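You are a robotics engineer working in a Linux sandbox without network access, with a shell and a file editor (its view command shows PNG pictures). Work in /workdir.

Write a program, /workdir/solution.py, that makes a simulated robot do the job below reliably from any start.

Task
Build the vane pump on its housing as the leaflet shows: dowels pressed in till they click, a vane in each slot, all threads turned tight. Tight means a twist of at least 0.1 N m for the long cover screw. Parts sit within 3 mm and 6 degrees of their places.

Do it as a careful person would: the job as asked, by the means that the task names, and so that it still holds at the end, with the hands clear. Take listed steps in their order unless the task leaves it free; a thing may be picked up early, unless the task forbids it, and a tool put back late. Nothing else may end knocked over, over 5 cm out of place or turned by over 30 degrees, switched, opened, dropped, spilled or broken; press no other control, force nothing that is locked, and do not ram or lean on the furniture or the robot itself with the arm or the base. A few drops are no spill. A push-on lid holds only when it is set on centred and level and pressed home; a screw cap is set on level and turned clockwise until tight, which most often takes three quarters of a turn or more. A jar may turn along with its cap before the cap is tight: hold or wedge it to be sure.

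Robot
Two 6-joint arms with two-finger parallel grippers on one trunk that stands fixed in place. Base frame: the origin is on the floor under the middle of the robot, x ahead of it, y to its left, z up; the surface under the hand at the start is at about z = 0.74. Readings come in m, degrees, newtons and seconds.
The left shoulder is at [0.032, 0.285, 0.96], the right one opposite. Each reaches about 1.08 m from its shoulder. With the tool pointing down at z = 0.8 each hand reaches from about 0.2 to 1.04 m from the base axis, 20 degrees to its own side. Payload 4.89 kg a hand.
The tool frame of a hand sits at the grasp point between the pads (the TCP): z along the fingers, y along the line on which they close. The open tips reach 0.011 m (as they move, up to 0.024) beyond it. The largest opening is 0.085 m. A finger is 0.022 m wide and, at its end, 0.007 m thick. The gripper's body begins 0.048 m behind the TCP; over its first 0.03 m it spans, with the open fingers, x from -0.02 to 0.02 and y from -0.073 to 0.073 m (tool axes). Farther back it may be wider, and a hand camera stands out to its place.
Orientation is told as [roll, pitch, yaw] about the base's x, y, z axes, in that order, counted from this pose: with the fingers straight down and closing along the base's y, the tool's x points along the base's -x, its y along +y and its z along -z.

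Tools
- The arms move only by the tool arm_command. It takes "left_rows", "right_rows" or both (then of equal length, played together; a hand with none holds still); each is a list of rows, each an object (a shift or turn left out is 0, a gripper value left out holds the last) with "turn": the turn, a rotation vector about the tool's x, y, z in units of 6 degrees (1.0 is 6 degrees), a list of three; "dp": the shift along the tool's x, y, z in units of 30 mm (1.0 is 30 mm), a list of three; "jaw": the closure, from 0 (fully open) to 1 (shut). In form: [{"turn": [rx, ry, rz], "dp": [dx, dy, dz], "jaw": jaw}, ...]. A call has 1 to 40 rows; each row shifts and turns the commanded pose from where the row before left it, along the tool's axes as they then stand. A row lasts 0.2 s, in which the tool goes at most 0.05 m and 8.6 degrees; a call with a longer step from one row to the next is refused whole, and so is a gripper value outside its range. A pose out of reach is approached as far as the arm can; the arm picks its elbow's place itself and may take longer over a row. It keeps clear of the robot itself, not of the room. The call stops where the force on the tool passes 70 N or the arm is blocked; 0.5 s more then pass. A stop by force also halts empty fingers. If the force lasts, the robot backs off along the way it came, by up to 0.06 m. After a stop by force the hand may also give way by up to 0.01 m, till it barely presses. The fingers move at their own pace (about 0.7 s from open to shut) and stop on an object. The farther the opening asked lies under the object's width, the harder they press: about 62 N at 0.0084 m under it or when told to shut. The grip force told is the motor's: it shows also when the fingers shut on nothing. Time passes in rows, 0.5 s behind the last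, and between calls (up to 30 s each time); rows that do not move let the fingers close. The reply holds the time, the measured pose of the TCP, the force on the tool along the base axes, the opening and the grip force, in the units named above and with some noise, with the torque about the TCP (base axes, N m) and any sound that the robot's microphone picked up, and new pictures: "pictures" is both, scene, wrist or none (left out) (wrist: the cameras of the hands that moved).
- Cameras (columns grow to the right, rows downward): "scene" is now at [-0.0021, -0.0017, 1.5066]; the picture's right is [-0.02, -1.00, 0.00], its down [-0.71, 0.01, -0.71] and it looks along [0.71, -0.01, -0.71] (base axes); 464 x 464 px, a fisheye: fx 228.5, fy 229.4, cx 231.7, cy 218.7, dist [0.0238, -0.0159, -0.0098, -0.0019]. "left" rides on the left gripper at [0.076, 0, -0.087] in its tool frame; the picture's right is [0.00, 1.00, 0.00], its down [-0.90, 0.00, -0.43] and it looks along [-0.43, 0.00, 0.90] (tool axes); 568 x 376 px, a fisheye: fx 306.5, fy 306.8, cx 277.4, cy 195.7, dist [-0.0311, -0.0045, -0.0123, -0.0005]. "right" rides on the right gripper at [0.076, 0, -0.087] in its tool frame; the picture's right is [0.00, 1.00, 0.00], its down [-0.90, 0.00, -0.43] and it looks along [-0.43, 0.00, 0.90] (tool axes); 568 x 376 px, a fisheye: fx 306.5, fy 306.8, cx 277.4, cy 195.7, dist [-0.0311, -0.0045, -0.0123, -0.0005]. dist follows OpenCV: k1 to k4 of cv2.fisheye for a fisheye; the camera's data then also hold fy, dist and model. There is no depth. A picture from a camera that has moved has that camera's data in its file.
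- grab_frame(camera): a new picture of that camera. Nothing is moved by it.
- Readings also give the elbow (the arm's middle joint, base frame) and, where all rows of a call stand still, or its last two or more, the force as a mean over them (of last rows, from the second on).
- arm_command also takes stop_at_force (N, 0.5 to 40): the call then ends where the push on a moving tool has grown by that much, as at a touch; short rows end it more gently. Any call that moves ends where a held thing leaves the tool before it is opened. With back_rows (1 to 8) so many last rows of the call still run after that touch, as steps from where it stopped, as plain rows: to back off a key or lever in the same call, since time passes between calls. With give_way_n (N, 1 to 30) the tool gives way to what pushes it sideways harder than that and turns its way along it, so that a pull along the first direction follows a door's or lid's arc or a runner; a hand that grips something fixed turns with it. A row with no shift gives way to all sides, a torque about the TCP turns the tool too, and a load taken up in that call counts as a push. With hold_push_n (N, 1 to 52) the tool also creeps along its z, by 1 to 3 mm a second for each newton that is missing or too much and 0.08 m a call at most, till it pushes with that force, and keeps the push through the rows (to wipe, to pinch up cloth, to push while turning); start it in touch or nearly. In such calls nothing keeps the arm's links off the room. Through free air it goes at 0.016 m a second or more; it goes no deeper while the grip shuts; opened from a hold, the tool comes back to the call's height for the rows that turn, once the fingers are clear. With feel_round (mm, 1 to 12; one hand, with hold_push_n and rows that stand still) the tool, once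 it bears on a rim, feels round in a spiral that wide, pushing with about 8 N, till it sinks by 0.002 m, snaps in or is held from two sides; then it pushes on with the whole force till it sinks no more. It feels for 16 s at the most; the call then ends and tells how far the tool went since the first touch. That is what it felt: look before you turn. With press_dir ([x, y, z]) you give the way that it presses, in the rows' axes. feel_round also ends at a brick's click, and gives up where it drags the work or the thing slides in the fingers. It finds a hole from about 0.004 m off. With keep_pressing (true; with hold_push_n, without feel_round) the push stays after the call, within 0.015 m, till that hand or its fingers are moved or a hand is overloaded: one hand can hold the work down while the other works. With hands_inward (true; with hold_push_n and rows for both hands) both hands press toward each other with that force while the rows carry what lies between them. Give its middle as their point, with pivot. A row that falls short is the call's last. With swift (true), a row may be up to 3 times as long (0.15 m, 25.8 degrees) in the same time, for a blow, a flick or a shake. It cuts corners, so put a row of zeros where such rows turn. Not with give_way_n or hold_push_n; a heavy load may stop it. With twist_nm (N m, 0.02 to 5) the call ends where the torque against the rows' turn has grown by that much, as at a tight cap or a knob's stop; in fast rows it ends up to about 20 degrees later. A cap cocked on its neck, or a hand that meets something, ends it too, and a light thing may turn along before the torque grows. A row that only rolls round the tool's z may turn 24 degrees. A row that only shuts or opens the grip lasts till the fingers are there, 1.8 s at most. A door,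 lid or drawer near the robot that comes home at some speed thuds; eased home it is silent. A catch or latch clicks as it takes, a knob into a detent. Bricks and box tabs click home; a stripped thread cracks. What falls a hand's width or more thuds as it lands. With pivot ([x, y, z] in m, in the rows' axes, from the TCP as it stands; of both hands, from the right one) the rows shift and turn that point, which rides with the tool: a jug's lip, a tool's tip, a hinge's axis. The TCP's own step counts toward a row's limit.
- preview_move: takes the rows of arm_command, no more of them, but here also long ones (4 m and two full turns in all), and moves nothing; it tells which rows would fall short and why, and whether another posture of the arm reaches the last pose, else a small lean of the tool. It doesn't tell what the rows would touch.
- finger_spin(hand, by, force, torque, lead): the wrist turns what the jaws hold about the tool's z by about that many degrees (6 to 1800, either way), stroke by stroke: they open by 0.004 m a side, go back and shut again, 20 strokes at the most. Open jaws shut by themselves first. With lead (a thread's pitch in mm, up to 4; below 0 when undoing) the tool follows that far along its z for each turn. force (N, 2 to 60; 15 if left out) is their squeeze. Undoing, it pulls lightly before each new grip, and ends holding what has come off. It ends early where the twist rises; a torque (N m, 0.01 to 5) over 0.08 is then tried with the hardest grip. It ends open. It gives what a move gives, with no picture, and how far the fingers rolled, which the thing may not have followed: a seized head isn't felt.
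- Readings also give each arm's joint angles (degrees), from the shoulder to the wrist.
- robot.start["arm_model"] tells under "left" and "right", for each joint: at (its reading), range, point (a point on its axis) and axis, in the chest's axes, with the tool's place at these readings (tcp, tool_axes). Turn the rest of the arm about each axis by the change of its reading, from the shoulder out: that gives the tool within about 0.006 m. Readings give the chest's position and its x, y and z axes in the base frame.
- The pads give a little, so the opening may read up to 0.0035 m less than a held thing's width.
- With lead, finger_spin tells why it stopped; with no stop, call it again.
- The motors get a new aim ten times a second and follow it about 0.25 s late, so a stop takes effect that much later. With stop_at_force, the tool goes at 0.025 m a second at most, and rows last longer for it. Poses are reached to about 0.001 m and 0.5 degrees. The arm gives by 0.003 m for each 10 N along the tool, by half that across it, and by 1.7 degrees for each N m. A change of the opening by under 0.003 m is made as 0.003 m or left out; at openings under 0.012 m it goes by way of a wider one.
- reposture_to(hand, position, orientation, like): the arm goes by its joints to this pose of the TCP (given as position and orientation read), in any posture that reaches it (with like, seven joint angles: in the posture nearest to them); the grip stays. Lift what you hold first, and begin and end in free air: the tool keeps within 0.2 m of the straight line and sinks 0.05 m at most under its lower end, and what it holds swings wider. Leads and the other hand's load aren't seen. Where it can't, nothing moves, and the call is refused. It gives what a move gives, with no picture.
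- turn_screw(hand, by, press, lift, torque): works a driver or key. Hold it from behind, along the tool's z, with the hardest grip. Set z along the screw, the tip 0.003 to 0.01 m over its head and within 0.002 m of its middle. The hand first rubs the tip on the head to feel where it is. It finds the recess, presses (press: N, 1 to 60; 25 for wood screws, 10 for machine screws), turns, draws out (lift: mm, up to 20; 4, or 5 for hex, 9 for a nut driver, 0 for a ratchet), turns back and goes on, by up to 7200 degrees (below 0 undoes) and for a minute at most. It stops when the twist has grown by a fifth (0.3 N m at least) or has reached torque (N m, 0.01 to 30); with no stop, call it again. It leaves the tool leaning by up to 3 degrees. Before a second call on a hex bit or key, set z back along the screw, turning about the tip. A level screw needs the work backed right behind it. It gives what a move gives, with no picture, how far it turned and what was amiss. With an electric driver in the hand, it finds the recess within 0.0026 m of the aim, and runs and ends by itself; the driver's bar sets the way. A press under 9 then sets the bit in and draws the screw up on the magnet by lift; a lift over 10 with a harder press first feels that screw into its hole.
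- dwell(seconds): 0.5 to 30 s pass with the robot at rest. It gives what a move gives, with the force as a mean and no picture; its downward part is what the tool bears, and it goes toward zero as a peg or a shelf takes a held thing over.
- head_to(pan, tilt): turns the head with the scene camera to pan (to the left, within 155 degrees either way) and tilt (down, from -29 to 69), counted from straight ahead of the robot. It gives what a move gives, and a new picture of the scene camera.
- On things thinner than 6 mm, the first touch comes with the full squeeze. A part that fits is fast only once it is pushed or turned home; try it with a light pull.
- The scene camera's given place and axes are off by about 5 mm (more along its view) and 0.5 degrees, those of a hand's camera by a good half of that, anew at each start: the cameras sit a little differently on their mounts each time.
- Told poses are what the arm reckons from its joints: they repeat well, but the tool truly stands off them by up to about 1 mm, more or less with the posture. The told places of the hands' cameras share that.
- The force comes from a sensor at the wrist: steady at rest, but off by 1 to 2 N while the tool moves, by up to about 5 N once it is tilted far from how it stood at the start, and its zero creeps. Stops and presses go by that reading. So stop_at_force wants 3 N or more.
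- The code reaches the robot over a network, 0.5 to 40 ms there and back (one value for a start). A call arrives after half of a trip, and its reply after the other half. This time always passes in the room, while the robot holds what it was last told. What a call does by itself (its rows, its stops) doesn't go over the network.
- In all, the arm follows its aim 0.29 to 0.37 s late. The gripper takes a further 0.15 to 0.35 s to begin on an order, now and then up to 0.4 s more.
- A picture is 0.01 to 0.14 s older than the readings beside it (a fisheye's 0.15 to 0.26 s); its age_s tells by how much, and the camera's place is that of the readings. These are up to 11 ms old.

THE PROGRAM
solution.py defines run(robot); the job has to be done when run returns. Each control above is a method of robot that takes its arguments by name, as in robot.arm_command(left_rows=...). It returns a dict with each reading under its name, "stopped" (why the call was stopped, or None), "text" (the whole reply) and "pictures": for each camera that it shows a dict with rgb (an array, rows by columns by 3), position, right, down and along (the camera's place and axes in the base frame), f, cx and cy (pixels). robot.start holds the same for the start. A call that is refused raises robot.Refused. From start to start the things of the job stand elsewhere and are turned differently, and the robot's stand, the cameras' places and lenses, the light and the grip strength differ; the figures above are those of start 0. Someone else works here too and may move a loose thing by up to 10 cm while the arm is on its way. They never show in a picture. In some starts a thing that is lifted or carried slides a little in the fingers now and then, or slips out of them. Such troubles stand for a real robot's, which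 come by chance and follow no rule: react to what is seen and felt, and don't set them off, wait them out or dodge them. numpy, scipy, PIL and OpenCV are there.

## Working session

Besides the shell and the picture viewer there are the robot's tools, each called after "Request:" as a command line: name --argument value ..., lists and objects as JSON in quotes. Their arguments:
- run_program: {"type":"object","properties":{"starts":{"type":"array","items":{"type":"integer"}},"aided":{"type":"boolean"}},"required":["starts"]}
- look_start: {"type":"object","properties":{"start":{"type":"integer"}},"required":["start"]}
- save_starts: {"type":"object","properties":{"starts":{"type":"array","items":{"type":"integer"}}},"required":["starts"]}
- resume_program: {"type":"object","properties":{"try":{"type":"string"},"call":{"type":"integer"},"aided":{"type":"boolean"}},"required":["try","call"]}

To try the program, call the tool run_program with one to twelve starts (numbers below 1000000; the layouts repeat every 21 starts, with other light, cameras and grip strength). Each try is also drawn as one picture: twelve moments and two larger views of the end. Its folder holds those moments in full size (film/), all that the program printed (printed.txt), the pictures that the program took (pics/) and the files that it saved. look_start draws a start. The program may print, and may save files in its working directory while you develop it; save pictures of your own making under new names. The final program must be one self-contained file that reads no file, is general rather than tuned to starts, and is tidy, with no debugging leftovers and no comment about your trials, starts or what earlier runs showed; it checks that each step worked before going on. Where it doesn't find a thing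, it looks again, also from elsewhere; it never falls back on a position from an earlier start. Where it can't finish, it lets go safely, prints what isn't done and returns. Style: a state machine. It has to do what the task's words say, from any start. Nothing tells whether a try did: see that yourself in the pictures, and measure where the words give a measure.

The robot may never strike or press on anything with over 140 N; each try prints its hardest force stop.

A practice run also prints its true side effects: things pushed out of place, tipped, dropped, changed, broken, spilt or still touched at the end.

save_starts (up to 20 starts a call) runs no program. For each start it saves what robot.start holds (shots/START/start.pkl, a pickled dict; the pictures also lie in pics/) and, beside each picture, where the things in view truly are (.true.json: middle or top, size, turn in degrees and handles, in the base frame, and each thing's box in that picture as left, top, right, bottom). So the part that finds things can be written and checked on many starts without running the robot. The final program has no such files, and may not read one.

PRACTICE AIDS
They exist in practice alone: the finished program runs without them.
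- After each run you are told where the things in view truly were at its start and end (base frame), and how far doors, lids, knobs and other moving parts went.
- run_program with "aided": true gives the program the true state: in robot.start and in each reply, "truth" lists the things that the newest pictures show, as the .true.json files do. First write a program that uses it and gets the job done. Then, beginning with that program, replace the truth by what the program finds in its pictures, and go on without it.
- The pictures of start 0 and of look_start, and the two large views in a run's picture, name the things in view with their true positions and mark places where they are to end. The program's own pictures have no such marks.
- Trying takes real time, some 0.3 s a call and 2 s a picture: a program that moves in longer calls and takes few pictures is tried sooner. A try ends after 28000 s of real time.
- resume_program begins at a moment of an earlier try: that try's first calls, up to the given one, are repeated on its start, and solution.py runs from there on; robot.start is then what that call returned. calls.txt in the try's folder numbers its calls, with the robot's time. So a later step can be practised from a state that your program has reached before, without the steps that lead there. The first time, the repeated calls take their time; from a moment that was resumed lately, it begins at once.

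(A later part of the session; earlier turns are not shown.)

```bash
cd /workdir && cat src/f_finding.py
```

```text
# ------------------------------------------------------------------------------------------------ finding things

def hues(colours):
    """The shares of red and of blue, counted from grey."""
    return colours[..., ::2] / (colours.sum(-1, keepdims=True) + 1) - 1 / 3


def top_colour(views):
    """The colour of the bench top, which fills most of the middle of the work area."""
    grid = plan_grid((680.0, 1000.0), (-400.0, 400.0), TABLE, 5.0)
    shown = np.vstack([image[seen] for image, seen in (view.plan(grid) for view in views)])
    return np.median(shown if len(shown) > 500 else views[0].rgb.reshape(-1, 3), 0)


def is_top(colours, top, tolerance=0.7):
    alike = np.linalg.norm(hues(colours) - hues(top), axis=-1) < tolerance * size(hues(top)) + 0.01
    return alike & (colours.sum(-1) > 0.5 * top.sum())


def stands_alone(views, shape, m, top):
    """Near 1 if the bench top shows all round the shape's footprint and nowhere under it."""
    foot = shape.solids[0]
    (a, b), turns = foot.half[:2], np.linspace(0, 2 * np.pi, 40, endpoint=False)
    rim = np.stack([np.cos(turns), np.sin(turns)], 1)
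    rim /= ((rim ** 6).sum(1) ** (1 / 6))[:, None]
    shares = []
    for half, z in (((0.75 * a, 0.75 * b), foot.frame[2, 3] + foot.half[2]), ((a + 16, b + 16), 0.0)):
        points = carry(m, np.c_[rim * half, np.full(len(rim), z)])
        seen = np.array([view.sees(points, [box.at(m) for box in shape.solids] if z == 0 else ()) for view in views])
        bare = np.array([is_top(view.colours(view.pixels(points)), top) for view in views]) & seen
        shares.append((bare.any(0) if z == 0 else bare.sum(0) > seen.sum(0) / 2).sum() / max(seen.any(0).sum(), 1))
    return (1 - 0.5 * shares[0]) * shares[1]


def find_stand(views):
    """The stand is found by the driver in it, the one thing over the bench that is far bluer than the top."""
    blue = max(2 * hues(top_colour(views))[1], 0.11)
    votes = 0.0
    for height in (160, 185, 210):
        grid = plan_grid(BENCH_X, BENCH_Y, TABLE + height, 4.0)
        for image, seen in (view.plan(grid) for view in views):
            votes = votes + seen * np.where((hues(image)[..., 1] > blue) & (image.mean(-1) > 45), 1.0, -1.0)
    votes = cv2.blur(votes, (11, 11))
    x, y, _ = grid[np.unravel_index(votes.argmax(), votes.shape)]
    stands = search(views, STAND, (x - 15, x + 15), (y - 15, y + 15), count=1) if votes.max() > 1.2 else []
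    trace(f"   driver votes {votes.max():.1f} at {x:.0f} {y:.0f} {[round(s[0], 2) for s in stands]}")  # dev
    return {STAND: pose(*m[:3, 3], wrapped(yaw_of(m), 180)) for _, m in stands}


def recognise(groups, shapes, bench):
    """Gives each shape the likeliest place, no two the same, and rather the one where it is known to be. `groups` holds
    the views, a list for each camera."""
    sites, best = [], {}
    for views in groups:
        top = top_colour(views)
        eyes = [view.frame[1, 3] for view in views]
        near = max(BENCH_Y[0], min(eyes) - 200), min(BENCH_Y[1], max(eyes) + 200)
        for row, shape in enumerate(shapes):
            for score, guess in search(views, shape, BENCH_X, near, count=5):
                score *= 0.3 + 0.7 * stands_alone(views, shape, guess, top)
                if any(apart(thing.pose, guess) < 10 and not thing.misses for thing in bench.all(shape)):
                    score *= 1.25
                site = next((i for i, other in enumerate(sites) if apart(other, guess) < 30), len(sites))
                if site == len(sites):
                    sites.append(guess)
                if score > best.get((row, site), (0.0,))[0]:
                    best[row, site] = score, guess, views
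    scores = np.zeros((len(shapes), len(sites) + len(shapes)))
    for at, (score, _, _) in best.items():
        scores[at] = score
    found = {}
    for at in zip(*linear_sum_assignment(scores, maximize=True)):
        trace(f"   {shapes[at[0]].name}: {scores[at]:.2f} of {np.round(np.sort(scores[at[0]])[::-1][:3], 2)}")  # dev
        if scores[at] > 0.25:
            shape, (_, guess, views) = shapes[at[0]], best[at]
            m = fit(views, shape, guess, play=(5, 5, 3, 0.05, 0.05, 5), reaches=(2, 1.5)).pose
            found[shape] = pose(*m[:2, 3], TABLE, yaw_of(m))
    return found


def with_socket_ahead(views, rack):
    """The dowel rack's pose, turned so that its wide, dark socket lies on the +x side."""
    def brightness(m):
        point = carry(m, [(32, 0, 23)])
        return np.mean([view.colours(view.pixels(point)) for view in views if view.sees(point)[0]] or [0])

    return min(turned_alike(DOWEL_RACK, rack), key=brightness)


def slot_is_empty(view, m):
    """Whether shade or the bronze plate shows where the grey top of a vane of that pose should be."""
    colours = view.colours(view.pixels(carry(m, [(x, 0, 20) for x in range(-4, 5)])))
    trace(f"   slot {np.round(-np.diff(hues(colours)).max(), 2)} {np.round(-np.diff(hues(colours)).min(), 2)} {colours.mean(1).min():.0f} seen {view.sees(carry(m, [(x, 0, 20) for x in range(-4, 5)])).mean():.1f}")  # dev
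    return np.mean((hues(colours) @ (1, -1) > 0.18) | (colours.mean(1) < 30)) > 0.7


DOUBT_IN_RACK, DOUBT_ON_TOP, DOUBT_OF_SLANT = 0.12, 0.21, 0.28  # off the support, where other edges may pass for its own


def patches(views, xs, ys, bench):
    """Flat boxes round the places in that area where the views do not show the bare top, the largest first."""
    cell = 1.5
    grid = plan_grid(xs, ys, TABLE + 3, cell)
    votes = np.zeros(grid.shape[:2])
    for view in views:
        image, seen = view.plan(grid)
        votes += seen * np.where(is_top(image, top_colour([view]), 0.35), -1.0, 1.0)
    covered = ((votes > 0) & (bench.top[bench.cells(grid)] > 20)).astype(np.uint8)
    covered = cv2.morphologyEx(cv2.morphologyEx(covered, cv2.MORPH_OPEN, np.ones((2, 2))), cv2.MORPH_CLOSE, np.ones((5, 5)))
    stats = cv2.connectedComponentsWithStats(covered)[2][1:]
    return [Box.spanning(xs[0] + cell * np.array([i, i + rows]), ys[0] + cell * np.array([j, j + columns]), (0.0, TABLE))
            for j, i, columns, rows, area in sorted(stats, key=lambda entry: -entry[4])[:20] if area > 10]


def lies_free(views, shape, m):
    """The share of the ground just round the shape that shows the bare top."""
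    boxes, reach = [box.at(m) for box in shape.solids], (-shape.radius - 15, shape.radius + 15)
    points = carry(m, plan_grid(reach, reach, 0.0, 3.0)).reshape(-1, 3)
    points = points[np.abs(np.min([box.distance(points) for box in boxes], 0) - 9) < 4]
    seen = np.array([view.sees(points, boxes) for view in views])
    bare = np.array([is_top(view.colours(view.pixels(points)), top_colour([view])) for view in views]) & seen
    return (bare.any(0).sum() + 1) / (seen.any(0).sum() + 1)


def shoulder_step(views, m):
    """How clearly a dowel that lies so gets thinner where its stub should begin."""
    sides = [carry(m, plan_grid(xs, (-4.5, 4.6), 4.5, 0.5)) for xs in ((-17.0, -14.4), (-11.5, -8.9))]
    steps = [np.abs(np.subtract(*(view.colours(view.pixels(side)).mean(0) for side in sides))).mean()
             for view in views if view.sees(np.vstack(sides)).all()]
    return np.mean(steps or [5.2])


def leaning_dowel(views, mouth):
    """The best match of a dowel that leans out of the hole with that mouth."""
    stub, play = pose(-11.0), (1, 1, 1, 0.05, 5, 10)
    matches = [fit(views, DOWEL_LEANING, mouth @ pose(yaw=yaw) @ inverse(stub), play, (4, 3, 2, 1.5), pivot=stub)
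               for yaw in range(0, 360, 20)]
    match = max(matches, key=lambda match: match.support)
    match.support -= DOUBT_IN_RACK
    return match


def propped_vane(views, near, boxes):
    """How a vane with its middle about there may rest at any slant, in the mouth of its slot or against something."""
    middle, matches = pose(z=VANE.height / 2), []
    for turn in itertools.product(range(0, 180, 36), range(-60, 61, 30), range(0, 180, 45)):
        guess = pose(*near, *turn) @ inverse(middle)
        match = fit(views, VANE, guess, (5, 5, 5, 20, 20, 20), (12, 9, 6, 4, 2), pivot=middle)
        centre = (match.pose @ middle)[:3, 3]
        if match.seen > 0.4 and min(centre[2] - TABLE, *(box.distance(centre) for box in boxes)) > 1.5:
            matches.append(match)
    for match in sorted(matches, key=lambda match: -match.support)[:1]:
        alike = [match.pose @ middle @ pose(yaw=yaw, roll=roll) @ inverse(middle) for yaw in (0, 180) for roll in (0, 180)]
        flat = abs(match.pose[2, 1]) > abs(match.pose[2, 0]) + 0.2
        spin = 90.0 if flat else 0.0
        shape, m = as_toppled(VANE, max(alike, key=lambda m: m[2, 2] - (m @ pose(yaw=-spin))[2, 0]), spin)
        shape.like = VANE_FLAT if flat else VANE_ON_EDGE
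        yield Match(m, match.support - DOUBT_OF_SLANT, match.seen), shape


SLOPES = [pose(yaw=yaw, pitch=slant) @ pose(yaw=-yaw)
          for slant, count in ((0, 1), (18, 6), (36, 11), (54, 15)) for yaw in np.arange(count) * 360 / count]


def slanted_matches(views, shape, site, within):
    """Matches of a slab near the site, at any slant and either way up. Each picture is searched by itself."""
    sides = [(shape, pose(z=-shape.face[0, 2]))]
    if shape.underside is not None:
        sides.append((replace(shape, face=shape.underside * (1, -1, 1, 1, -1, 1), more=[]), pose(roll=180)))
    views = sorted((view for view in views if view.sees(raised(site, 20)[None, :3, 3])[0]),
                   key=lambda view: apart(view.frame, site))[:3]
    guesses, span = [], (-within, within)
    for view, slope, height, (side, turn) in itertools.product(views, SLOPES, (15, 35, 55), sides):
        plane = raised(site, height) @ slope
        guesses += [(score, view, plane @ pose(*m[:2, 3], yaw=yaw_of(m)) @ turn)
                    for score, m in search([view.within(plane)], side, span, span, -side.face[0, 2], 2.5, 1)]
    play, middle = (5, 5, 15, 8, 8, 5), pose(z=shape.face[0, 2])
    rough = [fit([view], shape, guess, play, (8, 6, 4, 3), pivot=middle)
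             for _, view, guess in sorted(guesses, key=lambda guess: -guess[0])[:12]]
    return [fit(views, shape, match.pose, play, (6, 4, 3, 2, 1.5), pivot=middle) for match in rough]


def slab_lies(views, shape, xs, ys, bench):
    """How a stray slab may rest in that area: where something unknown shows, or on the pump."""
    screened = [view.screened([box.grown(np.array([2.0, 2.0, -0.5])) for box in bench.boxes()]) for view in views]
    slabs = [thing for thing in bench.things if thing.shape in SLABS and thing.stands]
    if np.ptp(ys) < 50:
        sites, within = [pose(np.mean(xs), np.mean(ys))], 25.0
    else:
        sites, within = [patch.frame for patch in patches(screened, xs, ys, bench) if patch.half[:2].min() > 9][:3], 50.0
        sites += [thing.pose for thing in slabs if thing.shape is HOUSING]
    found = []
    for site in sites:
        for match in slanted_matches(views, shape, pose(*site[:2, 3], TABLE), within):
            middle = carry(match.pose, (0, 0, shape.face[0, 2] / 2))
            inside = any(box.distance(middle) < 1 for thing in slabs for box in thing.boxes())
            lowest = min(box.at(match.pose).lattice(1e4)[:, 2].min() for box in shape.solids)
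            match.support -= DOUBT_OF_SLANT
            if match.seen > 0.3 and not inside and lowest > TABLE - 9:
                found.append((match, shape))
    return sorted(found, key=lambda entry: -entry[0].support)


def likely_lies(views, kind, xs, ys, bench):
    """How a stray thing may rest in that area, on the bench, on another thing or back in its rack: (match, shape),
    the best first."""
    if kind in SLABS:
        return slab_lies(views, kind, xs, ys, bench)
    boxes = bench.boxes()
    views = [view.screened([box.grown(np.array([2.0, 2.0, -0.5])) for box in boxes]) for view in views]
    unshaded = [view.unshaded() for view in views]
    grounds = [patch.grown(np.array([8.0, 8.0, 0.0])) for patch in patches(views, xs, ys, bench)]
    grounds += [box for box in boxes if box.half[:2].min() > 12]
    found, middle = [], pose(np.mean(xs), np.mean(ys))
    rack, seats = bench.vacancies(kind)
    for seat in seats:
        if apart(rack.pose @ seat, middle) < np.ptp(ys) / 2:
            found.append((fit(views, kind, rack.pose @ seat, (1, 1, 0.3, 0.05, 0.05, 2), (3, 2, 1.5)), kind))
            found[-1][0].support -= DOUBT_IN_RACK
            if kind is DOWEL:
                found.append((leaning_dowel(views, raised(rack.pose @ seat, 10)), DOWEL_LEANING))
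    for ground, shape in itertools.product(grounds, lies_of(kind)):
        corners = ground.lattice(1e4)
        low, high = np.maximum(corners.min(0)[:2], (xs[0], ys[0])), np.minimum(corners.max(0)[:2], (xs[1], ys[1]))
        if (high - low).min() < 3:
            continue

        def possible(points):
            return np.all([box.distance(points + (0, 0, 1.5)) > 1 for box in boxes], 0) & (ground.distance(points) < 1)

        height = corners[:, 2].max()
        on_thing = height > TABLE + 1
        shown = views if on_thing else {DOWEL_LYING: unshaded, SCREW_LYING: views + unshaded}.get(shape, views)
        for _, guess in search(shown, shape, *zip(low, high), height, np.clip(shape.radius / 18, 0.7, 1.5), 2, possible):
            turns, reaches = range(0, 360, 180 if shape.period == 360 else 360), (4, 3, 2, 1.5)
            if kind is ROTOR and shape.tilt and np.ptp(ys) < 50:  # from above it is too round to tell which way it fell
                turns, reaches = range(0, 360, 15), (8, 6, *reaches)
            for turn in turns:
                match = fit(shown, shape, guess @ pose(yaw=turn), (3, 3, 0.3, 0.05, 0.05, 6), reaches)
                if shape is DOWEL_LYING:
                    match.pose = max(match.pose, match.pose @ pose(yaw=180), key=lambda m: shoulder_step(unshaded, m))
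                if on_thing:
                    match.support -= DOUBT_ON_TOP
                elif match.support > 0.3:
                    match.support *= min(lies_free(views, shape, match.pose) / 0.85, 1.0)
                found.append((match, shape))
    found = sorted((entry for entry in found if entry[0].seen > 0.3), key=lambda entry: -entry[0].support)
    for match, shape in found[:1]:
        if kind is VANE and np.ptp(ys) < 50 and match.support < 0.5:
            found += propped_vane(views, carry(match.pose @ shape.lie, (0, 0, kind.height / 2)), boxes)
    return sorted(found, key=lambda entry: -entry[0].support)
```

```bash
cd /workdir && sed -n 1,420p src/h_job.py
```

```text
# ----------------------------------------------------------------------------------------------------- the job

STEPS = ((SEAL, 1, "set_seal"), (DOWEL, 2, "set_dowel"), (PLATE, 1, "set_plate"), (RING, 1, "set_ring"),
         (ROTOR, 1, "set_rotor"), (VANE, 6, "set_vane"), (COVER, 1, "set_cover"), (SCREW, 2, "set_screw"))
PRESSED = {SEAL: "press_seal", DOWEL: "press_dowel"}
SURVEY = ((756, 400, 0), (756, 240, 0), (756, 80, 0), (870, 80, -14), (870, 240, -14), (870, 400, -14))  # x, y, pitch
SURVEY_SHIFTS = ((0, 0), (-50, 70), (-70, -60))
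WIDE_LOOKS = ((40, 0, 170), (0, 0, 170), (40, 0, 250), (-50, 0, 200))
NEAR_LOOKS = ((40, 0, 50), (45, 0, 80), (10, 0, 80), (45, 0, 130), (0, 0, 130), (-40, 0, 130), (40, 0, 250))
PATIENCE = 6  # setbacks in a row
MOST_STATES = 160  # the whole job takes about 50


class Job(Workplace):
    """The state machine. Each state does one step, checks it and names the next."""

    def __init__(self, robot):
        super().__init__(robot)
        self.surveys = 0
        self.overview = []
        self.setbacks = 0
        self.furthest = 0

    def run(self, state="survey"):
        for _ in range(MOST_STATES):
            snapshot(self, state)  # dev
            try:
                state = getattr(self, state)()
            except (Setback, self.robot.Refused) as setback:
                print(f"{state}: {setback}")
                trace(f"!! {state}: {setback}")  # dev
                self.setbacks += 1
                state = "recover"
            if state == "done" or self.setbacks > PATIENCE:
                break
        snapshot(self, "done")  # dev
        if state != "done":
            self.give_up()

    def choose(self):
        """Names the first step of the leaflet that is not done."""
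        done = sum(1 + thing.fast for thing in self.built())
        if done > self.furthest:
            self.furthest, self.setbacks = done, 0
        toppled = self.toppled()
        if toppled and (toppled[0].shape.upright in SLABS or not self.strays()):  # a slab may cover a stray
            return "stand_up"
        if self.strays():
            return "find_stray"
        if self.built(SCREW) and all(screw.fast for screw in self.bench.all(SCREW)):
            return "finish" if self.driver_is_back() else "return_driver"
        if self.strain(self.housing.pose) > LONGEST_STRETCH - (1 if self.built() else 9):  # it creeps as parts go in
            return "move_housing"
        for shape, count, state in STEPS:
            if shape in PRESSED and not all(thing.fast for thing in self.built(shape)):
                return PRESSED[shape]
            if len(self.built(shape)) < count:
                return state
        return "tighten"

    def recover(self):
        for arm in self.arms:
            if arm.held:
                try:
                    self.put_back(arm)
                except Setback:
                    if arm.held and arm.held.shape in (DOWEL, VANE, SCREW):  # it sits askew, or its place is blocked
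                        self.shed(arm)
                    raise
        return "find_stray" if self.strays() else "survey"

    def finish(self):
        for arm in self.arms:
            self.park(arm)
        print("The pump is built.")
        return "done"

    def give_up(self):
        for arm in self.arms:
            for step in (self.put_back, self.lay_down, self.park):
                with contextlib.suppress(Setback, self.robot.Refused):
                    if arm.held or step == self.park:
                        step(arm)
        missing = [f"{count - len(self.built(shape))} x {shape.name} not built in"
                   for shape, count, _ in STEPS if len(self.built(shape)) < count]
        loose = [f"{thing.shape.name} not fast" for thing in self.built(SEAL, DOWEL, SCREW) if not thing.fast]
        print("Not done:", "; ".join(missing + loose) or "tidying up")

    def lay_down(self, arm):
        """Lets go of the held thing on whatever is under it."""
        arm.feel((0, 0, TABLE - arm.aim[2, 3]), force=5.0)
        self.release(arm, arm.at @ inverse(arm.held.grip), 10.0)

    # ------------------------------------------------------------------------------------------ the pump so far

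    @property
    def housing(self):
        return self.bench.one(HOUSING)

    def built(self, *shapes):
        return [thing for thing in self.bench.things
                if thing.host and thing.host is self.housing and (not shapes or thing.shape in shapes)]

    def spares(self, shape):
        """The things of that kind that are still to be built in, those outside their rack first."""
        spares = [thing for thing in self.bench.all(shape) if thing.host is not self.housing]
        return sorted(spares, key=lambda thing: thing.host is not None)

    def pump_shape(self):
        """What the pump looks like from above."""
        top = max(self.built(*LAYERS), key=lambda layer: layer.seat[2, 3], default=None)
        if top is None:
            return HOUSING
        return Shape("pump", edges_at(top.seat, top.shape.face), HOUSING.solids, cores=HOUSING.cores,
                     more=FLANGE + [edges_at(top.seat, edges) for edges in top.shape.more])

    def strain(self, m):
        """How far an arm has to stretch at most to work on a pump that stands there."""
        needs = [(arm, 200.0) for arm in self.arms] + [(self.handiest(self.bench.one(STAND).pose), 330.0)]
        return max(arm.posture(aimed(DOWN, m[:3, 3], (45, 0, height))).stretch for arm, height in needs)

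    def sight_pump(self, arm, orientation):
        """Measures where the pump stands, from close by."""
        shape, spots = self.pump_shape(), CLOSE_LOOKS
        if arm.held and arm.held.shape is DRIVER:
            spots = ((45, 0, 260), (60, 0, 290))
        elif arm.held and arm.held.shape in LAYERS:
            spots = CLOSE_LOOKS[1:]
        top = carry(self.housing.pose, (0, 0, shape.face[0, 2]))
        for m in itertools.islice(self.vantage(arm, top, orientation, spots), 2):
            self.travel(arm, m)
            view = self.look(arm)
            match = fit([view], shape, self.housing.pose, reaches=(6, 4, 2, 1.5), boxes=self.in_the_way(arm, self.housing))
            trace(f"   pump {np.round(step_between(self.housing.pose, match.pose)[[0, 1, 5]], 2)} sup {match.support:.2f} seen {match.seen:.2f}")  # dev
            if match.support > 0.55 and match.seen > 0.3:
                self.bench.shift(self.housing, pose(*match.pose[:2, 3], TABLE, yaw_of(match.pose)))
                return view
        raise Setback("the pump is not where it was")

    # -------------------------------------------------------------------------------------------- getting ready

    def survey(self):
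        """Looks over the whole bench with both hands, from other places each time."""
        dx, dy = SURVEY_SHIFTS[self.surveys % len(SURVEY_SHIFTS)]
        self.surveys += 1
        self.overview = []
        for arm in self.arms:
            self.park(arm)
        for arm in self.arms:
            self.overview.append([])
            for x, y, pitch in SURVEY:
                tool = pose(x + dx, (y + dy) * arm.side, TABLE + 305 - 1.4 * pitch, pitch=pitch) @ DOWN
                arm.move(tool, opening=FULL_OPENING)
                self.overview[-1].append(arm.look())
            self.park(arm)
        return "take_stock"

    def take_stock(self):
        views, pump = sum(self.overview, []), self.pump_shape()
        elsewhere = [thing.shape.upright for thing in self.bench.things
                     if thing.strayed or thing.shape.tilt or thing.pose[2, 3] > TABLE + 5]
        wanted = [shape for shape in (pump, *LOOSE[1:], *RACKS) if shape not in elsewhere]
        found = recognise(self.overview, wanted, self.bench) | find_stand(views)
        for shape, m in found.items():
            thing = self.bench.one(HOUSING if shape is pump else shape)
            trace(f"   {shape.name} {show(m)}")  # dev
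            if thing is None:
                thing = Thing(shape, with_socket_ahead(views, m) if shape is DOWEL_RACK else m)
                kind, seats = STOCK.get(shape, (None, []))
                self.bench.things += [thing] + [Thing(kind, thing.pose @ seat, thing, seat) for seat in seats]
            elif shape not in STOCK:
                self.bench.shift(thing, min(turned_alike(shape, m), key=lambda m: abs(step_between(thing.pose, m)[5])))
        calibrated = all(arm.calibrated for arm in self.arms)
        for shape in wanted + [STAND]:
            thing = self.bench.one(shape)
            if shape in found or thing and shape in STOCK:
                continue
            if shape not in LOOSE[1:] or thing and not calibrated:
                raise Setback(f"no {shape.name} is found")
            if thing:
                raise thing.missed("is not found")
            self.bench.things.append(Thing(shape, pose(800.0, 0.0, TABLE), strayed=True, searches=1))  # it may have toppled
        if not (calibrated and self.strays()):
            self.bench.chart(self.overview)
        return "choose" if calibrated else "calibrate"

    def calibrate(self):
        stand = self.bench.one(STAND)
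        for arm in self.arms:
            if not arm.calibrated:
                parts = [thing for thing in self.bench.things if thing.shape in SLABS and thing.stands]
                parts.sort(key=lambda thing: max(arm.stretch_to(thing.pose), 700) - 25 * (thing.shape is HOUSING)
                           - 0.5 * min(apart(thing.pose, stand.pose), 260))
                self.calibrate_on(arm, parts[self.setbacks // 2 % len(parts)])
        for thing in self.bench.things:
            if thing.host is None and thing.stands:
                self.bench.shift(thing, search_near(sum(self.overview, []), thing.shape, thing.pose, 12.0))
                trace(f"   {thing.shape.name} {show(thing.pose)}")  # dev
        self.bench.chart(self.overview)
        return "choose"

    def move_housing(self):
        """Stands the housing where both arms can work on it."""
        candidates = [pose(x, y, TABLE, yaw) for x, y, yaw
                      in itertools.product(range(660, 830, 10), range(-200, 201, 10), (0, 30, -30, 60, -60, 90))]
        candidates = [m for m in candidates if self.strain(m) < LONGEST_STRETCH - 14]
        loose = [thing for thing in self.bench.things if thing.shape in LOOSE[1:] and thing.host is None]
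        loose.sort(key=lambda thing: apart(thing.pose, pose(720.0)))
        for blockers in itertools.chain(*(itertools.combinations(loose, count) for count in range(4))):
            spots = sorted(self.bench.spots(HOUSING, candidates, [self.housing, *blockers]),
                           key=lambda spot: self.strain(spot[1]) - 2 * min(spot[0], 45))
            if spots:
                break
        else:
            raise Setback("there is no place for the housing")
        trace(f"   spots {[(round(s[0]), show(s[1])) for s in spots[:2]]} {[b.shape.name for b in blockers]}")  # dev
        if blockers:
            self.draw_near(blockers[0], keep_free=spots[0][1])
            return "choose"
        for _, spot in spots[:6]:
            plan = self.plan(self.housing, turned_alike(HOUSING, spot), HOLDS[HOUSING], HOLDS[HOUSING].grips())
            if plan:
                self.take(self.housing, plan)
                self.set_down(plan.arm, plan.goal)
                self.locate(plan.arm, self.housing, self.look(plan.arm), within=10.0)
                return "choose"
        self.drag(self.housing)
        return "choose"

    # ------------------------------------------------------------------------------------------ things that fell

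    def strays(self):
        things = [thing for thing in self.bench.things if thing.strayed]
        return sorted(things, key=lambda thing: thing.shape.upright not in SLABS)

    def toppled(self):
        things = [thing for thing in self.bench.things if thing.shape.tilt and not thing.strayed]
        return sorted(things, key=lambda thing: thing.shape.upright not in SLABS)

    def find_stray(self):
        """Looks for a thing round where it was last known to be; if that has failed, all over the bench."""
        thing = self.strays()[0]
        kind, ring = thing.shape.upright, self.bench.one(RING)
        thing.searches += 1
        if thing.searches == 3 and kind in (SEAL, DOWEL) and ring and ring.stands:  # it may lie in the ring's bore
            thing.pose = ring.pose
            self.draw_near(ring, keep_free=ring.pose)
        if thing.searches % 2:
            views = self.views_round(pose(*thing.pose[:2, 3], TABLE + kind.height), WIDE_LOOKS)
            area = around(thing.pose, 220.0)
        else:
            self.survey()
            self.take_stock()
            views, area = sum(self.overview, []), (BENCH_X, BENCH_Y)
        tried, sightings = [], []
        for guess, shape in likely_lies(views, kind, *area, self.bench):
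            if len(tried) < 4 and guess.support > 0.35 and all(apart(guess.pose, m) > 14 for m in tried):
                tried.append(guess.pose)
                top = max(box.at(guess.pose).lattice(1e4)[:, 2].max() for box in shape.solids)
                close = self.views_round(pose(*guess.pose[:2, 3], top), NEAR_LOOKS)
                sightings += likely_lies(close, kind, *around(guess.pose, 14.0), self.bench)[:1]
                if sightings and sightings[-1][0].support > 0.55:
                    break
        for match, shape in sorted(sightings, key=lambda entry: -entry[0].support):
            if match.support > 0.45:
                if kind in SLABS:
                    return self.found_slab(thing, kind, match.pose)
                return self.found(thing, shape, pose(*match.pose[:3, 3], yaw_of(match.pose)))
        raise Setback(f"the {kind.name} is not found")

    def found_slab(self, thing, kind, m):
        """A slab counts as toppled unless it lies flat on the bench with nothing under it."""
        covered = self.bench.displaced(kind, m)
        for other in covered:
            other.stray()
        if covered or lean_of(m) > 2.5 or m[2, 3] > TABLE + 4:
            return self.found(thing, *as_toppled(kind, m))
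        return self.found(thing, kind, pose(*m[:2, 3], TABLE, yaw_of(m)))

    def found(self, thing, shape, m):
        rack, seats = self.bench.vacancies(shape)
        for seat in seats:
            if size((rack.pose @ seat - m)[:3, 3]) < 3:
                thing.host, thing.seat = rack, seat
        if shape is thing.shape is SEAL_ON_RIM and abs(step_between(thing.pose, m)[5]) > 90:
            m = m @ pose(yaw=180)  # its face hardly shows, but it is known how it was laid
        thing.shape, thing.misses = shape, 1
        self.bench.shift(thing, m)
        return "choose"

    def stand_up(self):
        """Turns a toppled thing upright in the air. Where no grip does that, it is turned into a lie that is nearer to
        upright, or laid in a better place."""
        thing = self.toppled()[0]
        shape, slab = thing.shape, thing.shape.upright in SLABS
        rack, seats = self.bench.vacancies(shape.upright)
        lies = [other for other in lies_of(shape) if other.tilt < shape.like.tilt] + ([] if slab else [shape.like])
        if shape is DOWEL_LEANING:  # its slant is too uncertain to set it straight into a hole
            lies = [DOWEL_LYING]
        hold = BY_SIDES[shape.upright] if slab else HOLDS[shape.like]
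        ways = [(then, hold, list(hold.grips(shape, then))) for then in lies]
        ways += [(shape, hold, list(hold.grips(hold.steepest))) for lie, hold in OTHER_HOLDS if lie is shape]
        for margin, (then, hold, grips) in itertools.product((0.0, -1.0), ways):
            racked = then in (DOWEL, SCREW)
            if racked:
                goals = [m for seat in seats for m in turned_alike(then, rack.pose @ seat)]
            else:
                spots = self.handy_spots(thing, then, keep_free=thing.pose if slab else None)
                goals = [m for m in spots if not then.tilt or abs(yaw_of(m)) > 85]
            turn = then.lie @ inverse(shape.lie)
            for thing.pose in turned_alike(shape, thing.pose):
                plan = self.plan(thing, [goal @ turn for goal in goals], hold, grips, margin)
                if plan:
                    trace(f"   turn to {then.tilt} by {hold.width} {plan.arm.hand} take {show(thing.pose @ plan.grip @ DOWN)} put {show(plan.goal @ plan.grip @ DOWN)}")  # dev
                    self.take(thing, plan)
                    thing.take_as(then)
                    if racked:
                        thing.host, thing.seat = rack, inverse(rack.pose) @ plan.goal @ inverse(turn)
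                        self.put_back(plan.arm)
                    else:
                        self.set_down(plan.arm, plan.goal @ inverse(turn))
                    if then is SEAL or then.tilt and not slab:
                        thing.stray()
                    return "choose"
        if shape.upright is VANE and self.spares(VANE):  # they make room as they are built in
            return "set_vane"
        if slab:
            self.drag(thing)
            return "choose"
        made_room = self.make_room(thing) or self.sweep(thing)
        thing.stray()
        if not made_room:
            raise Setback(f"no grip gets at the {shape.name}")
        return "choose"

    # ---------------------------------------------------------------------------------------- the leaflet's steps

    def fetch(self, thing, places, lift):
        """Gets the thing into a hand that can bring it `lift` over one of the places; tells the arm and that place."""
        hold = HOLDS[thing.shape]
        for _ in range(5):
            goals = [raised(self.housing.pose @ place, lift) for place in places]
            arm = next((arm for arm in self.arms if arm.held is thing), None)
            if arm:
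                goal = self.best_goal(arm, thing, thing.grip, thing.hold.width, goals)
                if goal is not None:
                    return arm, inverse(self.housing.pose) @ raised(goal, -lift)
                break
            plan = self.plan(thing, goals, hold, hold.grips(hold.steepest))
            if plan:
                trace(f"   plan {plan.arm.hand} take {show(thing.pose @ plan.grip @ DOWN)} put {show(plan.goal @ plan.grip @ DOWN)}")  # dev
                self.take(thing, plan)
            elif thing.host is None:
                self.draw_near(thing)
        raise Setback(f"no arm can bring the {thing.shape.name} to its place")

    def bring(self, thing, places, entry, lift=0.0):
        """Holds the thing over that one of the places which suits the arm. `entry` is how high over its place it
        first meets the pump, `lift` how high over it the fingers let go."""
        arm, place = self.fetch(thing, places, lift)
        view = self.sight_pump(arm, self.housing.pose @ place @ thing.grip)
        shows = self.check_grip(arm, view)
        if thing.shape is VANE:
            self.sight_rotor(arm, view)
            place = min(self.free_slots(), key=lambda slot: apart(slot, place))
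        height = max(entry + 10, self.pump_shape().face[0, 2] + 8 - place[2, 3])
        self.travel(arm, raised(self.housing.pose @ place, height) @ thing.grip)
        shows |= self.check_grip(arm, self.look(arm))
        if thing.shape is not DRIVER and (not shows or abs(arm.opening - thing.girth) > 1.2):
            self.shed(arm)
            raise Setback(f"the {thing.shape.name} has shifted in the fingers")
        return arm, place

    def leave(self, arm, place):
        arm.held.host, arm.held.seat = self.housing, place
        self.release(arm, self.housing.pose @ place, 8.0)

    def build_in(self, thing, places, entry, rest=0.0, force=10.0):
        arm, place = self.bring(thing, places, entry, rest)
        self.lower(arm, self.housing.pose @ place, entry, rest, force)
        self.leave(arm, place)
        return arm

    def set_seal(self):
        """Starts the seal in its bore while it is still held, since it would tip if it were let go on the rim."""
        arm, place = self.bring(self.spares(SEAL)[0], turned_alike(SEAL, pose(0, 0, 26)), 8.0, lift=6.0)
        self.lower(arm, self.housing.pose @ place, 8.0, 5.2, 10.0, feel_round=2)
        self.leave(arm, place)
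        return "choose"

    def press_seal(self):
        """Presses the seal in till the fingertips stand as low on it as on the housing's face."""
        seal = self.bench.one(SEAL)
        arm = min(self.arms, key=lambda arm: apart(arm.at, seal.pose))
        self.sight_pump(arm, arm.upright_at(seal.pose))
        arm.correct_level(self.touch(arm, carry(self.housing.pose, (-34, 0, 34)), 8.0))
        arm.move(raised(arm.aim, 25))
        top = carry(seal.pose, (0, 0, 8))
        left = self.touch(arm, top, 12.0)
        for force in (20, 30, 40, 50, 52):
            if left > 0.8 and apart(arm.at, seal.pose) < 4:
                arm.press(force)
                left = self.tips_over(arm, top)
        seal.fast = left <= 0.8 and apart(arm.at, seal.pose) < 4
        arm.move(raised(arm.aim, 40))
        if not seal.fast:
            raise Setback("the lip seal does not go home")
        return "choose"

    def set_dowel(self):
        dowel = self.spares(DOWEL)[0]
        x, y = DOWEL_HOLES[len(self.built(DOWEL))]
        arm, place = self.bring(dowel, turned_alike(DOWEL, pose(x, y, 24)), 10.0, lift=4.0)
        clicks = arm.clicks
        self.lower(arm, self.housing.pose @ place, 10.0, 6.4, 14.0)
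        if arm.clicks == clicks:
            arm.press(24)
        self.over(arm, self.housing.pose @ place)  # dev
```

```bash
cd /workdir && ls runs/076_start92/pics | grep png | tail -130 | tr '\n' ' ' | cut -c1-2500; echo; sed -n 1,330p src/g_handling.py
```

```text
535_right.png 537_right.png 539_right.png 541_right.png 553_right.png 555_right.png 557_right.png 559_right.png 561_right.png 563_right.png 575_right.png 577_right.png 579_right.png 581_right.png 583_right.png 585_right.png 597_right.png 599_right.png 601_right.png 603_right.png 605_right.png 607_right.png 619_right.png 621_right.png 623_right.png 625_right.png 627_right.png 629_right.png 640_right.png 642_right.png 644_right.png 647_right.png 649_right.png 651_right.png 662_right.png 664_right.png 666_right.png 668_right.png 670_right.png 672_right.png 684_right.png 686_right.png 688_right.png 690_right.png 692_right.png 694_right.png 706_right.png 708_right.png 710_right.png 712_right.png 714_right.png 716_right.png 727_right.png 729_right.png 731_right.png 734_right.png 736_right.png 738_right.png 749_right.png 751_right.png 753_right.png 755_right.png 757_right.png 759_right.png 771_right.png 773_right.png 775_right.png 777_right.png 779_right.png 781_right.png 792_right.png 794_right.png 796_right.png 798_right.png 801_right.png 803_right.png 814_right.png 816_right.png 818_right.png 820_right.png 822_right.png 824_right.png 835_right.png 838_right.png 840_right.png 842_right.png 844_right.png 846_right.png 859_right.png 861_right.png 863_right.png 865_right.png 867_right.png 869_right.png 881_right.png 883_right.png 885_right.png 887_right.png 889_right.png 891_right.png 902_right.png 904_right.png 906_right.png 908_right.png 910_right.png 913_right.png 924_right.png 926_right.png 928_right.png 930_right.png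 932_right.png 934_right.png 945_right.png 947_right.png 949_right.png 952_right.png 954_right.png 956_right.png 968_right.png 970_right.png 972_right.png 974_right.png 976_right.png 978_right.png 986_right.png 988_right.png 990_right.png 992_right.png 994_right.png 997_right.png 



# ------------------------------------------------------------------------------------------------ handling parts

@dataclass
class Hold:
    """How a kind of thing is taken between the pads."""
    width: float
    floor: float  # the fingertips' height over its underside
    ceiling: float  # where the gripped stretch ends
    squeeze: float = 10.0  # how far under its width the jaws are sent
    spare: float = 14.0  # how much wider they come to it
    round: bool = False
    turn: float = 0.0  # of the closing line from its y axis
    offsets: tuple = (0.0,)  # of the fingers' middle from its own, across the closing line
    steepest: float = 60.0  # it is built in only from grips that lean less than this

    def grips(self, steepest=90.0):
        """The tool's poses in the thing's frame that take it, each with how much it leans."""
        yaws = range(0, 360, 20) if self.round else (0, 180)
        pitches = [0] + [sign * pitch for pitch in range(6, 44, 4) for sign in (-1, 1)]
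        for offset, yaw, pitch, roll in itertools.product(self.offsets, yaws, pitches, (0,) if self.round else (0, -4, 4)):
            sine, cosine = np.sin(np.radians(abs(pitch))), np.cos(np.radians(pitch))
            from_corner = min(11 * cosine, (self.ceiling - self.floor) * cosine / (2.5 * sine + 1e-9))
            ahead = -np.sign(pitch) * (11 * cosine - from_corner)
            height = self.floor + 11 * sine + self.width / 2 * np.sin(np.radians(abs(roll)))
            tips = pose(yaw=self.turn) @ pose(offset, yaw=yaw) @ pose(ahead, 0, height, 0, pitch, roll) @ DOWN
            if abs(pitch) + 5 * abs(roll) < steepest:
                yield backed(tips, tip_reach(self.width)), abs(pitch) + 5 * abs(roll) + abs(offset)


@dataclass
class SlantHold:
    """How a toppled thing is taken so that it can be set down in another lie."""
    width: float
    stretches: tuple  # along its axis: the point that the pads cover, and the limits that the fingers keep within
    rolls: tuple = (0, -8, 8)  # about its axis
    floor: float = 0.0
    squeeze: float = 10.0
    spare: float = 8.0

    def grips(self, shape, then):
        """The tool's poses in the thing's frame whose fingertips stay off the ground in both lies, each with its cost."""
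        tip, side = tip_reach(self.width), self.width / 2 + 7
        corners = np.array(list(itertools.product((-11, 11), (-side, side), (tip, tip - 38))))
        to_upright = inverse(shape.lie)
        to_then = then.lie @ to_upright
        for (height, lowest, highest), roll, pitch, flip in itertools.product(
                self.stretches, self.rolls, range(-180, 180, 4), (0, 180)):
            orientation = shape.slope @ pose(yaw=roll, pitch=pitch - shape.tilt) @ pose(yaw=flip) @ DOWN
            lean = np.degrees(np.arccos(np.clip(-max(orientation[2, 2], (to_then @ orientation)[2, 2]), -1, 1)))
            for margin, end in itertools.product(np.arange(6, 0.9, -0.5) if lean < 69 else (), (0, -1, 1)):
                tool = aimed(orientation, carry(shape.lie, (0, 0, height)), (end * (11 - margin), 0, tip - margin))
                here, there, along = (carry(m @ tool, corners)[:, 2] for m in (np.eye(4), to_then, to_upright))
                if min(here.min(), there.min()) > 0.7 and lowest < along.min() and along.max() < highest:
                    yield tool, lean + abs(roll) - 2 * margin
                    break


ANYWHERE = -np.inf, np.inf
BY_SHAFT = SlantHold(12.0, ((46.0, 40.2, np.inf), (7.0, -np.inf, 17.5)), rolls=(0, -18, 18, -36, 36))
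HOLDS = {
    HOUSING: Hold(58.0, 20.0, 34.0, spare=24.0),
    SEAL: Hold(24.0, 2.5, 8.0, round=True, steepest=12.0),
    DOWEL: Hold(8.0, 15.0, 45.0, round=True),
    PLATE: Hold(57.6, 1.8, 8.0, steepest=20.0),
    RING: Hold(57.6, 4.0, 20.0, steepest=20.0),
    ROTOR: Hold(12.0, 40.2, 50.0, round=True),
    VANE: Hold(5.0, 13.0, 20.0, spare=11.0, offsets=(3.0,)),
    COVER: Hold(57.6, 1.8, 10.0, steepest=20.0),
    SCREW: Hold(10.5, 42.0, 49.0, round=True),
    DRIVER: Hold(42.0, 180.0, 220.0, squeeze=20.0, spare=22.0, steepest=1.0),
    ROTOR_TIPPED: BY_SHAFT,
    ROTOR_ON_RIM: BY_SHAFT,
    ROTOR_OVER: BY_SHAFT,
    SEAL_ON_RIM: SlantHold(24.0, ((4.0, *ANYWHERE),)),
    SEAL_OVER: SlantHold(24.0, ((4.0, *ANYWHERE),), rolls=(0,)),
    DOWEL_LYING: SlantHold(8.0, ((39.0, *ANYWHERE), (30.0, *ANYWHERE), (15.0, *ANYWHERE))),
    DOWEL_LEANING: SlantHold(8.0, ((36.0, 20.0, np.inf),), spare=14.0),
    SCREW_LYING: SlantHold(10.5, ((47.0, *ANYWHERE),)),
    SCREW_OVER: SlantHold(5.6, ((12.0, *ANYWHERE),), rolls=(0,)),
    VANE_FLAT: SlantHold(12.0, ((17.0, *ANYWHERE), (10.0, *ANYWHERE)), rolls=(0,)),
    VANE_ON_EDGE: SlantHold(5.0, ((15.0, *ANYWHERE),), rolls=(0,)),
}
BY_SIDES = {  # for slabs at any slant
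    HOUSING: SlantHold(58.0, ((27.0, 9.0, np.inf),), rolls=(0,), spare=14.0),
    PLATE: SlantHold(57.6, ((4.0, *ANYWHERE),), rolls=(0,), spare=12.0),
    RING: SlantHold(57.6, tuple((height, *ANYWHERE) for height in (10.0, 16.0, 4.0)), rolls=(0,), spare=12.0),
    COVER: SlantHold(57.6, ((5.0, *ANYWHERE),), rolls=(0,), spare=12.0),
}
OTHER_HOLDS = [  # to draw a toppled thing, as it lies, away from a neighbour
    *((shape, Hold(41.6, 14.0, 28.0, spare=8.0, steepest=35.0)) for shape in (ROTOR_TIPPED, ROTOR_ON_RIM, ROTOR_OVER)),
    (SCREW_LYING, Hold(5.6, 0.8, 8.0, spare=9.0, offsets=(0.0, -8.0, -16.0), steepest=40.0)),
    (DOWEL_LYING, Hold(8.0, 0.8, 8.0, spare=8.0, offsets=(0.0, 8.0), steepest=40.0)),
    *((shape, Hold(length, floor, floor + 7, spare=7.0, turn=90.0, offsets=(0.0, 8.0, -8.0), steepest=12.0))
      for shape, length, floor in ((DOWEL_LYING, 46.0, 0.8), (SCREW_LYING, 49.0, 0.8), (VANE_FLAT, 20.0, 0.8),
                                   (VANE_ON_EDGE, 20.0, 4.0), (SEAL_ON_RIM, 8.0, 12.0))),
]
CLOSE_LOOKS = ((35, 0, 100), (60, 0, 150), (20, 0, 130), (0, 0, 100), (-20, 0, 130))  # a target, in the tool's frame


@dataclass
class Plan:
    """How a thing gets to a goal."""
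    arm: Arm
    hold: Hold
    grip: np.ndarray  # the tool's pose in the thing's frame
    goal: np.ndarray = None


def aimed(orientation, target, spot):
    """The tool's pose of that orientation which has the target at `spot` in its own frame."""
    m = orientation.copy()
    m[:3, 3] = np.asarray(target) - m[:3, :3] @ spot
    return m


def spiral(attempt, radius):
    """Nothing at the first attempt, then ever wider shifts to all sides."""
    return radius * np.sqrt(attempt) * np.array([np.cos(2.4 * attempt), np.sin(2.4 * attempt), 0.0])


class Workplace:
    """Both arms at the bench: they look at things, take them and put them down."""

    def __init__(self, robot):
        self.robot = robot
        self.arms = [Arm(robot, "left"), Arm(robot, "right")]
        self.bench = Bench()

    def handiest(self, m):
        """The arm that has to stretch least to get over the pose."""
        return min(self.arms, key=lambda arm: arm.stretch_to(m))

    def park(self, arm):
        rest = pose(550.0, 450.0 * arm.side, TABLE + 340) @ DOWN
        if size(step_between(arm.aim, rest)) > 5:
            straight_up = raised(arm.aim, max(rest[2, 3] - arm.aim[2, 3], 0))
            arm.move(*(self.bench.route(arm, rest, arm.opening) or [straight_up, rest]))

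    def travel(self, arm, goal, opening=None):
        """Takes the tool to the pose on a clear way, with the other arm out of the way."""
        for other in self.arms:
            if other is not arm:
                self.park(other)
        stops = self.bench.route(arm, goal, max(arm.opening, opening or 0))
        if stops is None and opening is not None and opening < arm.opening:
            arm.grip(opening)
            stops = self.bench.route(arm, goal, opening)
        if stops is None:
            raise Setback(f"the {arm.hand} arm has no clear way")
        arm.move(*stops, opening=opening)

    def look(self, arm):
        view = arm.look()
        if arm.held:
            arm.held.pose = arm.at @ inverse(arm.held.grip)
        return view

    def in_the_way(self, arm, *ignore):
        """The boxes that may hide something from this arm's camera."""
        held = arm.held.boxes() if arm.held and arm.held not in ignore else []
        return [box.grown(1.5) for box in held] + [box.grown(-0.4) for box in self.bench.boxes(ignore)]

    def vantage(self, arm, target, orientation, spots=CLOSE_LOOKS):
        """The poses that the arm can get to and look at the target from."""
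        opening = arm.opening if arm.held else FULL_OPENING
        for spot in spots:
            m = aimed(orientation, target, spot)
            if self.bench.allows(arm, [m], opening, margin=10.0 * arm.calibrated) and self.bench.route(arm, m, opening):
                yield m

    def views_round(self, m, spots):
        """Pictures of the place from three sides."""
        arm = self.handiest(m)
        heading = arm.posture(pose(*m[:3, 3]) @ DOWN).heading
        views = []
        for turn in (-70, 0, 70):
            orientations = (pose(yaw=heading, pitch=pitch) @ pose(yaw=turn) @ DOWN for pitch in (0, -15, -30))
            tools = (tool for orientation in orientations for tool in self.vantage(arm, m[:3, 3], orientation, spots))
            tool = next(tools, None)
            if tool is not None:
                self.travel(arm, tool, FULL_OPENING)
                views.append(arm.look())
        return views

    def locate(self, arm, thing, view, within=0.0):
        """Measures a standing thing anew, searching `within` that far for it first."""
        guess = search_near([view], thing.shape, thing.pose, within) if within else thing.pose
        play = ON_TABLE if arm.calibrated else (30.0, 30.0, 5.0, 0.5, 0.5, 30.0)
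        match = fit([view], thing.shape, guess, play, (4, 3, 2, 1.5), self.in_the_way(arm, thing))
        trace(f"   locate {thing.shape.name} {show(match.pose)} moved {np.round(step_between(thing.pose, match.pose)[[0, 1, 5]], 2)} sup {match.support:.2f} seen {match.seen:.2f}")  # dev
        least = 0.57 if thing.shape is SEAL else 0.45 if thing.host else 0.5  # a seal's underside looks half like its face
        if match.support < least or match.seen < 0.25:
            raise thing.missed("is not where it was")
        self.bench.shift(thing, pose(*match.pose[:2, 3], thing.pose[2, 3], yaw_of(match.pose)))

    def takes(self, thing, m, hold, grips, margin=0.0):
        """The arms and grips that get at the thing if it has that pose, the easiest first."""
        opening = hold.width + hold.spare
        options, hand, driver = [], hand_balls(opening), self.bench.one(DRIVER)
        between = [] if thing.shape.upright in SLABS else [jaw_balls(opening)]
        for arm, (grip, cost) in itertools.product(self.arms, grips):
            posture = arm.posture(m @ grip)
            if posture.possible:
                cost += 0.04 * abs(posture.twist) + 0.1 * max(posture.stretch - 740, 0)
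                if driver.stands and driver is not thing:  # it stands loosely, and a brush would turn it
                    gaps = driver.boxes()[0].distance(carry(m @ grip, hand[:, :3])) - hand[:, 3]
                    cost += 0.3 * max(25 - gaps.min(), 0)
                options.append((cost + 30 * thing.balks(m @ grip), len(options), arm, grip))
        for _, _, arm, grip in sorted(options):
            take = m @ grip
            way = [take, raised(take, 25), raised(take, self.lift_of(thing)), backed(take, 70)]
            if (self.bench.allows(arm, way, opening, [thing], margin)
                    and self.bench.allows(arm, [take], opening, [thing], margin, between)):
                yield arm, grip

    def plan(self, thing, goals, hold, grips, margin=0.0):
        """The easiest way to get the thing to one of the goals by one of the grips, or None."""
        for arm, grip in self.takes(thing, thing.pose, hold, grips, margin):
            goal = self.best_goal(arm, thing, grip, hold.width, goals, spares=(1.5,))
            if goal is not None:
                return Plan(arm, hold, grip, goal)
        return None

    def best_goal(self, arm, thing, grip, opening, goals, spares=(3.5, 1.5, 0.0)):
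        """That one of the goals which the arm gets to with most room to spare and its wrist turned least, or None."""
        goals = sorted(goals, key=lambda m: (thing.balks(m @ grip), abs(arm.posture(m @ grip).twist)))
        ignore = [thing, *self.bench.riders(thing)]
        for spare, goal in itertools.product(spares, goals):
            way = [raised(goal @ grip, height) for height in (0, 10, 30, 70)]
            if (all(arm.posture(m).stretch < LONGEST_STRETCH - 3 * spare for m in way)
                    and all(self.bench.allows(arm, way, opening + wider, ignore, spare - 2.5) for wider in (6, 0))):
                return goal
        return None

    @staticmethod
    def depth_of(thing):
        """How deep the thing stands in its rack."""
        return thing.host.shape.height - thing.seat[2, 3] if thing.host else 0.0

    def lift_of(self, thing):
        if thing.shape.tilt and thing.shape.upright in SLABS:  # it may hang on a dowel
            return 80.0
        return max(self.depth_of(thing) + 20.0, 45.0)

    def take(self, thing, plan):
        """Looks at the thing on the way down to it, grips it and lifts it clear."""
        arm, hold, grip = plan.arm, plan.hold, plan.grip
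        self.travel(arm, backed(thing.pose @ grip, 70), hold.width + hold.spare)
        if not thing.shape.tilt:
            self.locate(arm, thing if thing.shape is DRIVER else thing.host or thing, self.look(arm), within=14.0)
            arm.move(raised(thing.pose @ grip, thing.shape.height - hold.floor + 8))
            self.locate(arm, thing, self.look(arm))
        self.grasp(thing, plan)

    def grasp(self, thing, plan):
        arm, hold, grip = plan.arm, plan.hold, plan.grip
        gap = thing.shape.height - hold.floor + 8
        target = thing.pose @ grip
        across = (thing.pose @ thing.shape.slope)[:3, 1]
        up = (0, 0, 1) - across[2] * across  # the fingers come down along its sides
        arm.settle(shifted(target, gap * up), within=0.6)
        if arm.feel(target[:3, 3] - arm.aim[:3, 3], force=6.0, stride=5.0) and arm.at[2, 3] > target[2, 3] + 1.5:
            thing.balked += (target,)
            arm.move(shifted(arm.at, (gap + 10) * up))
            raise thing.missed("is in the fingers' way")
        off = step_between(target, arm.at) * (1, 0, 1, 0, 1, 0)  # the pads set the rest right
        arm.grip(hold.width - hold.squeeze)
        trace(f"   gripped {thing.shape.name} opening {arm.opening:.1f} {arm.reply[arm.hand + '_gripper_force']} N off {np.round(off, 2)} F {arm.force}")  # dev
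        if not -4.0 < arm.opening - hold.width < (3.5 if thing.shape is DRIVER else 1.5):
            arm.grip(hold.width + hold.spare)
            arm.move(shifted(arm.at, (gap + 10) * up))
            raise thing.missed("is not between the fingers")
        thing.hold, thing.grip, thing.girth, arm.held = hold, nudged(grip, off), arm.opening, thing
        thing.misses, thing.searches, thing.drags, thing.balked = 0, 0, 0, ()
        arm.move(raised(arm.aim, self.lift_of(thing)), stride=15.0)

    def check_grip(self, arm, view, felt=0.0):
        """Notes it if the held thing has slid down between the pads, which a touch that came `felt` too early bears out.
        False if it does not show where it should."""
        thing = arm.held
        if thing.shape is VANE:  # the fingers hide it
            return True
        boxes = self.in_the_way(arm, thing)
        drops = np.arange(0, 14, 2.0)
        matches = [fit([view], thing.shape, raised(thing.pose, -drop), (0.3, 0.3, 1.0, 0.3, 0.3, 0.3), (2, 1.5), boxes)
                   for drop in drops]
        best = max(matches, key=lambda match: match.support)
        slide = thing.pose[2, 3] - best.pose[2, 3]
        trace(f"   in hand {thing.shape.name} {slide:.1f} {best.seen:.2f} of {np.round([m.support for m in matches], 2)}")  # dev
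        slight = 0.8 < slide <= 3.0 and (best.support > 0.85 and best.seen > 0.8 or abs(slide - felt) < 0.8)
        if slight or slide > 3.0 and best.support > max(matches[0].support + 0.25, 0.6) and best.seen > 0.2:
            trace(f"   ?? SLID {thing.shape.name} {slide:.1f}")  # dev
            thing.pose, thing.grip = best.pose, inverse(best.pose) @ arm.at
        return best.support > 0.3 or best.seen < 0.2 or thing.shape is DOWEL  # a dowel mirrors the dark pads

    @staticmethod
    def over(arm, goal):
        """How far the held thing still is over the goal."""
        step = step_between(goal, arm.at @ inverse(arm.held.grip))
        trace(f"   over {np.round(step, 2)} F {arm.force} open {arm.opening:.1f}")  # dev
        return step[2]

    def lower(self, arm, goal, entry, rest, force, feel_round=None):
        """Feels the held thing in till it is `rest` over the goal, trying round about where it catches. `entry` is
        how high over the goal it first meets what it goes into. Tells how high over the goal it has come to."""
        enough = entry - 12.0 if arm.held.shape is SCREW else rest + 1.6  # once let go, a screw slides in by itself
        step = 2.5 if arm.held.shape is DRIVER else 0.65  # a slight lean takes the driver's bit far off
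        for attempt in range(8):
            arm.settle(raised(shifted(goal, spiral(attempt, step)), entry + 3) @ arm.held.grip)
            arm.feel((0, 0, rest - entry - 4.5), force=min(force, 6.0), stride=1.5)
            left = self.over(arm, goal)
            if left > rest + 1.5:
                self.check_grip(arm, self.look(arm), felt=left - rest)
                left = self.over(arm, goal)
            if left > rest + 1.0:
                arm.press(force, feel_round)
                left = self.over(arm, goal)
            if left < enough:
                return left
            arm.move(raised(arm.aim, entry + 3 - left), stride=5.0)
        arm.held.balked += (arm.aim,)
        arm.move(raised(arm.aim, 25), stride=10.0)
        raise Setback(f"the {arm.held.shape.name} does not go in")

    def release(self, arm, m, widen):
        """Lets go of the held thing, which then stands at that pose, and draws the fingers off it."""
        thing = arm.held
        thing.grip, arm.held = None, None
```

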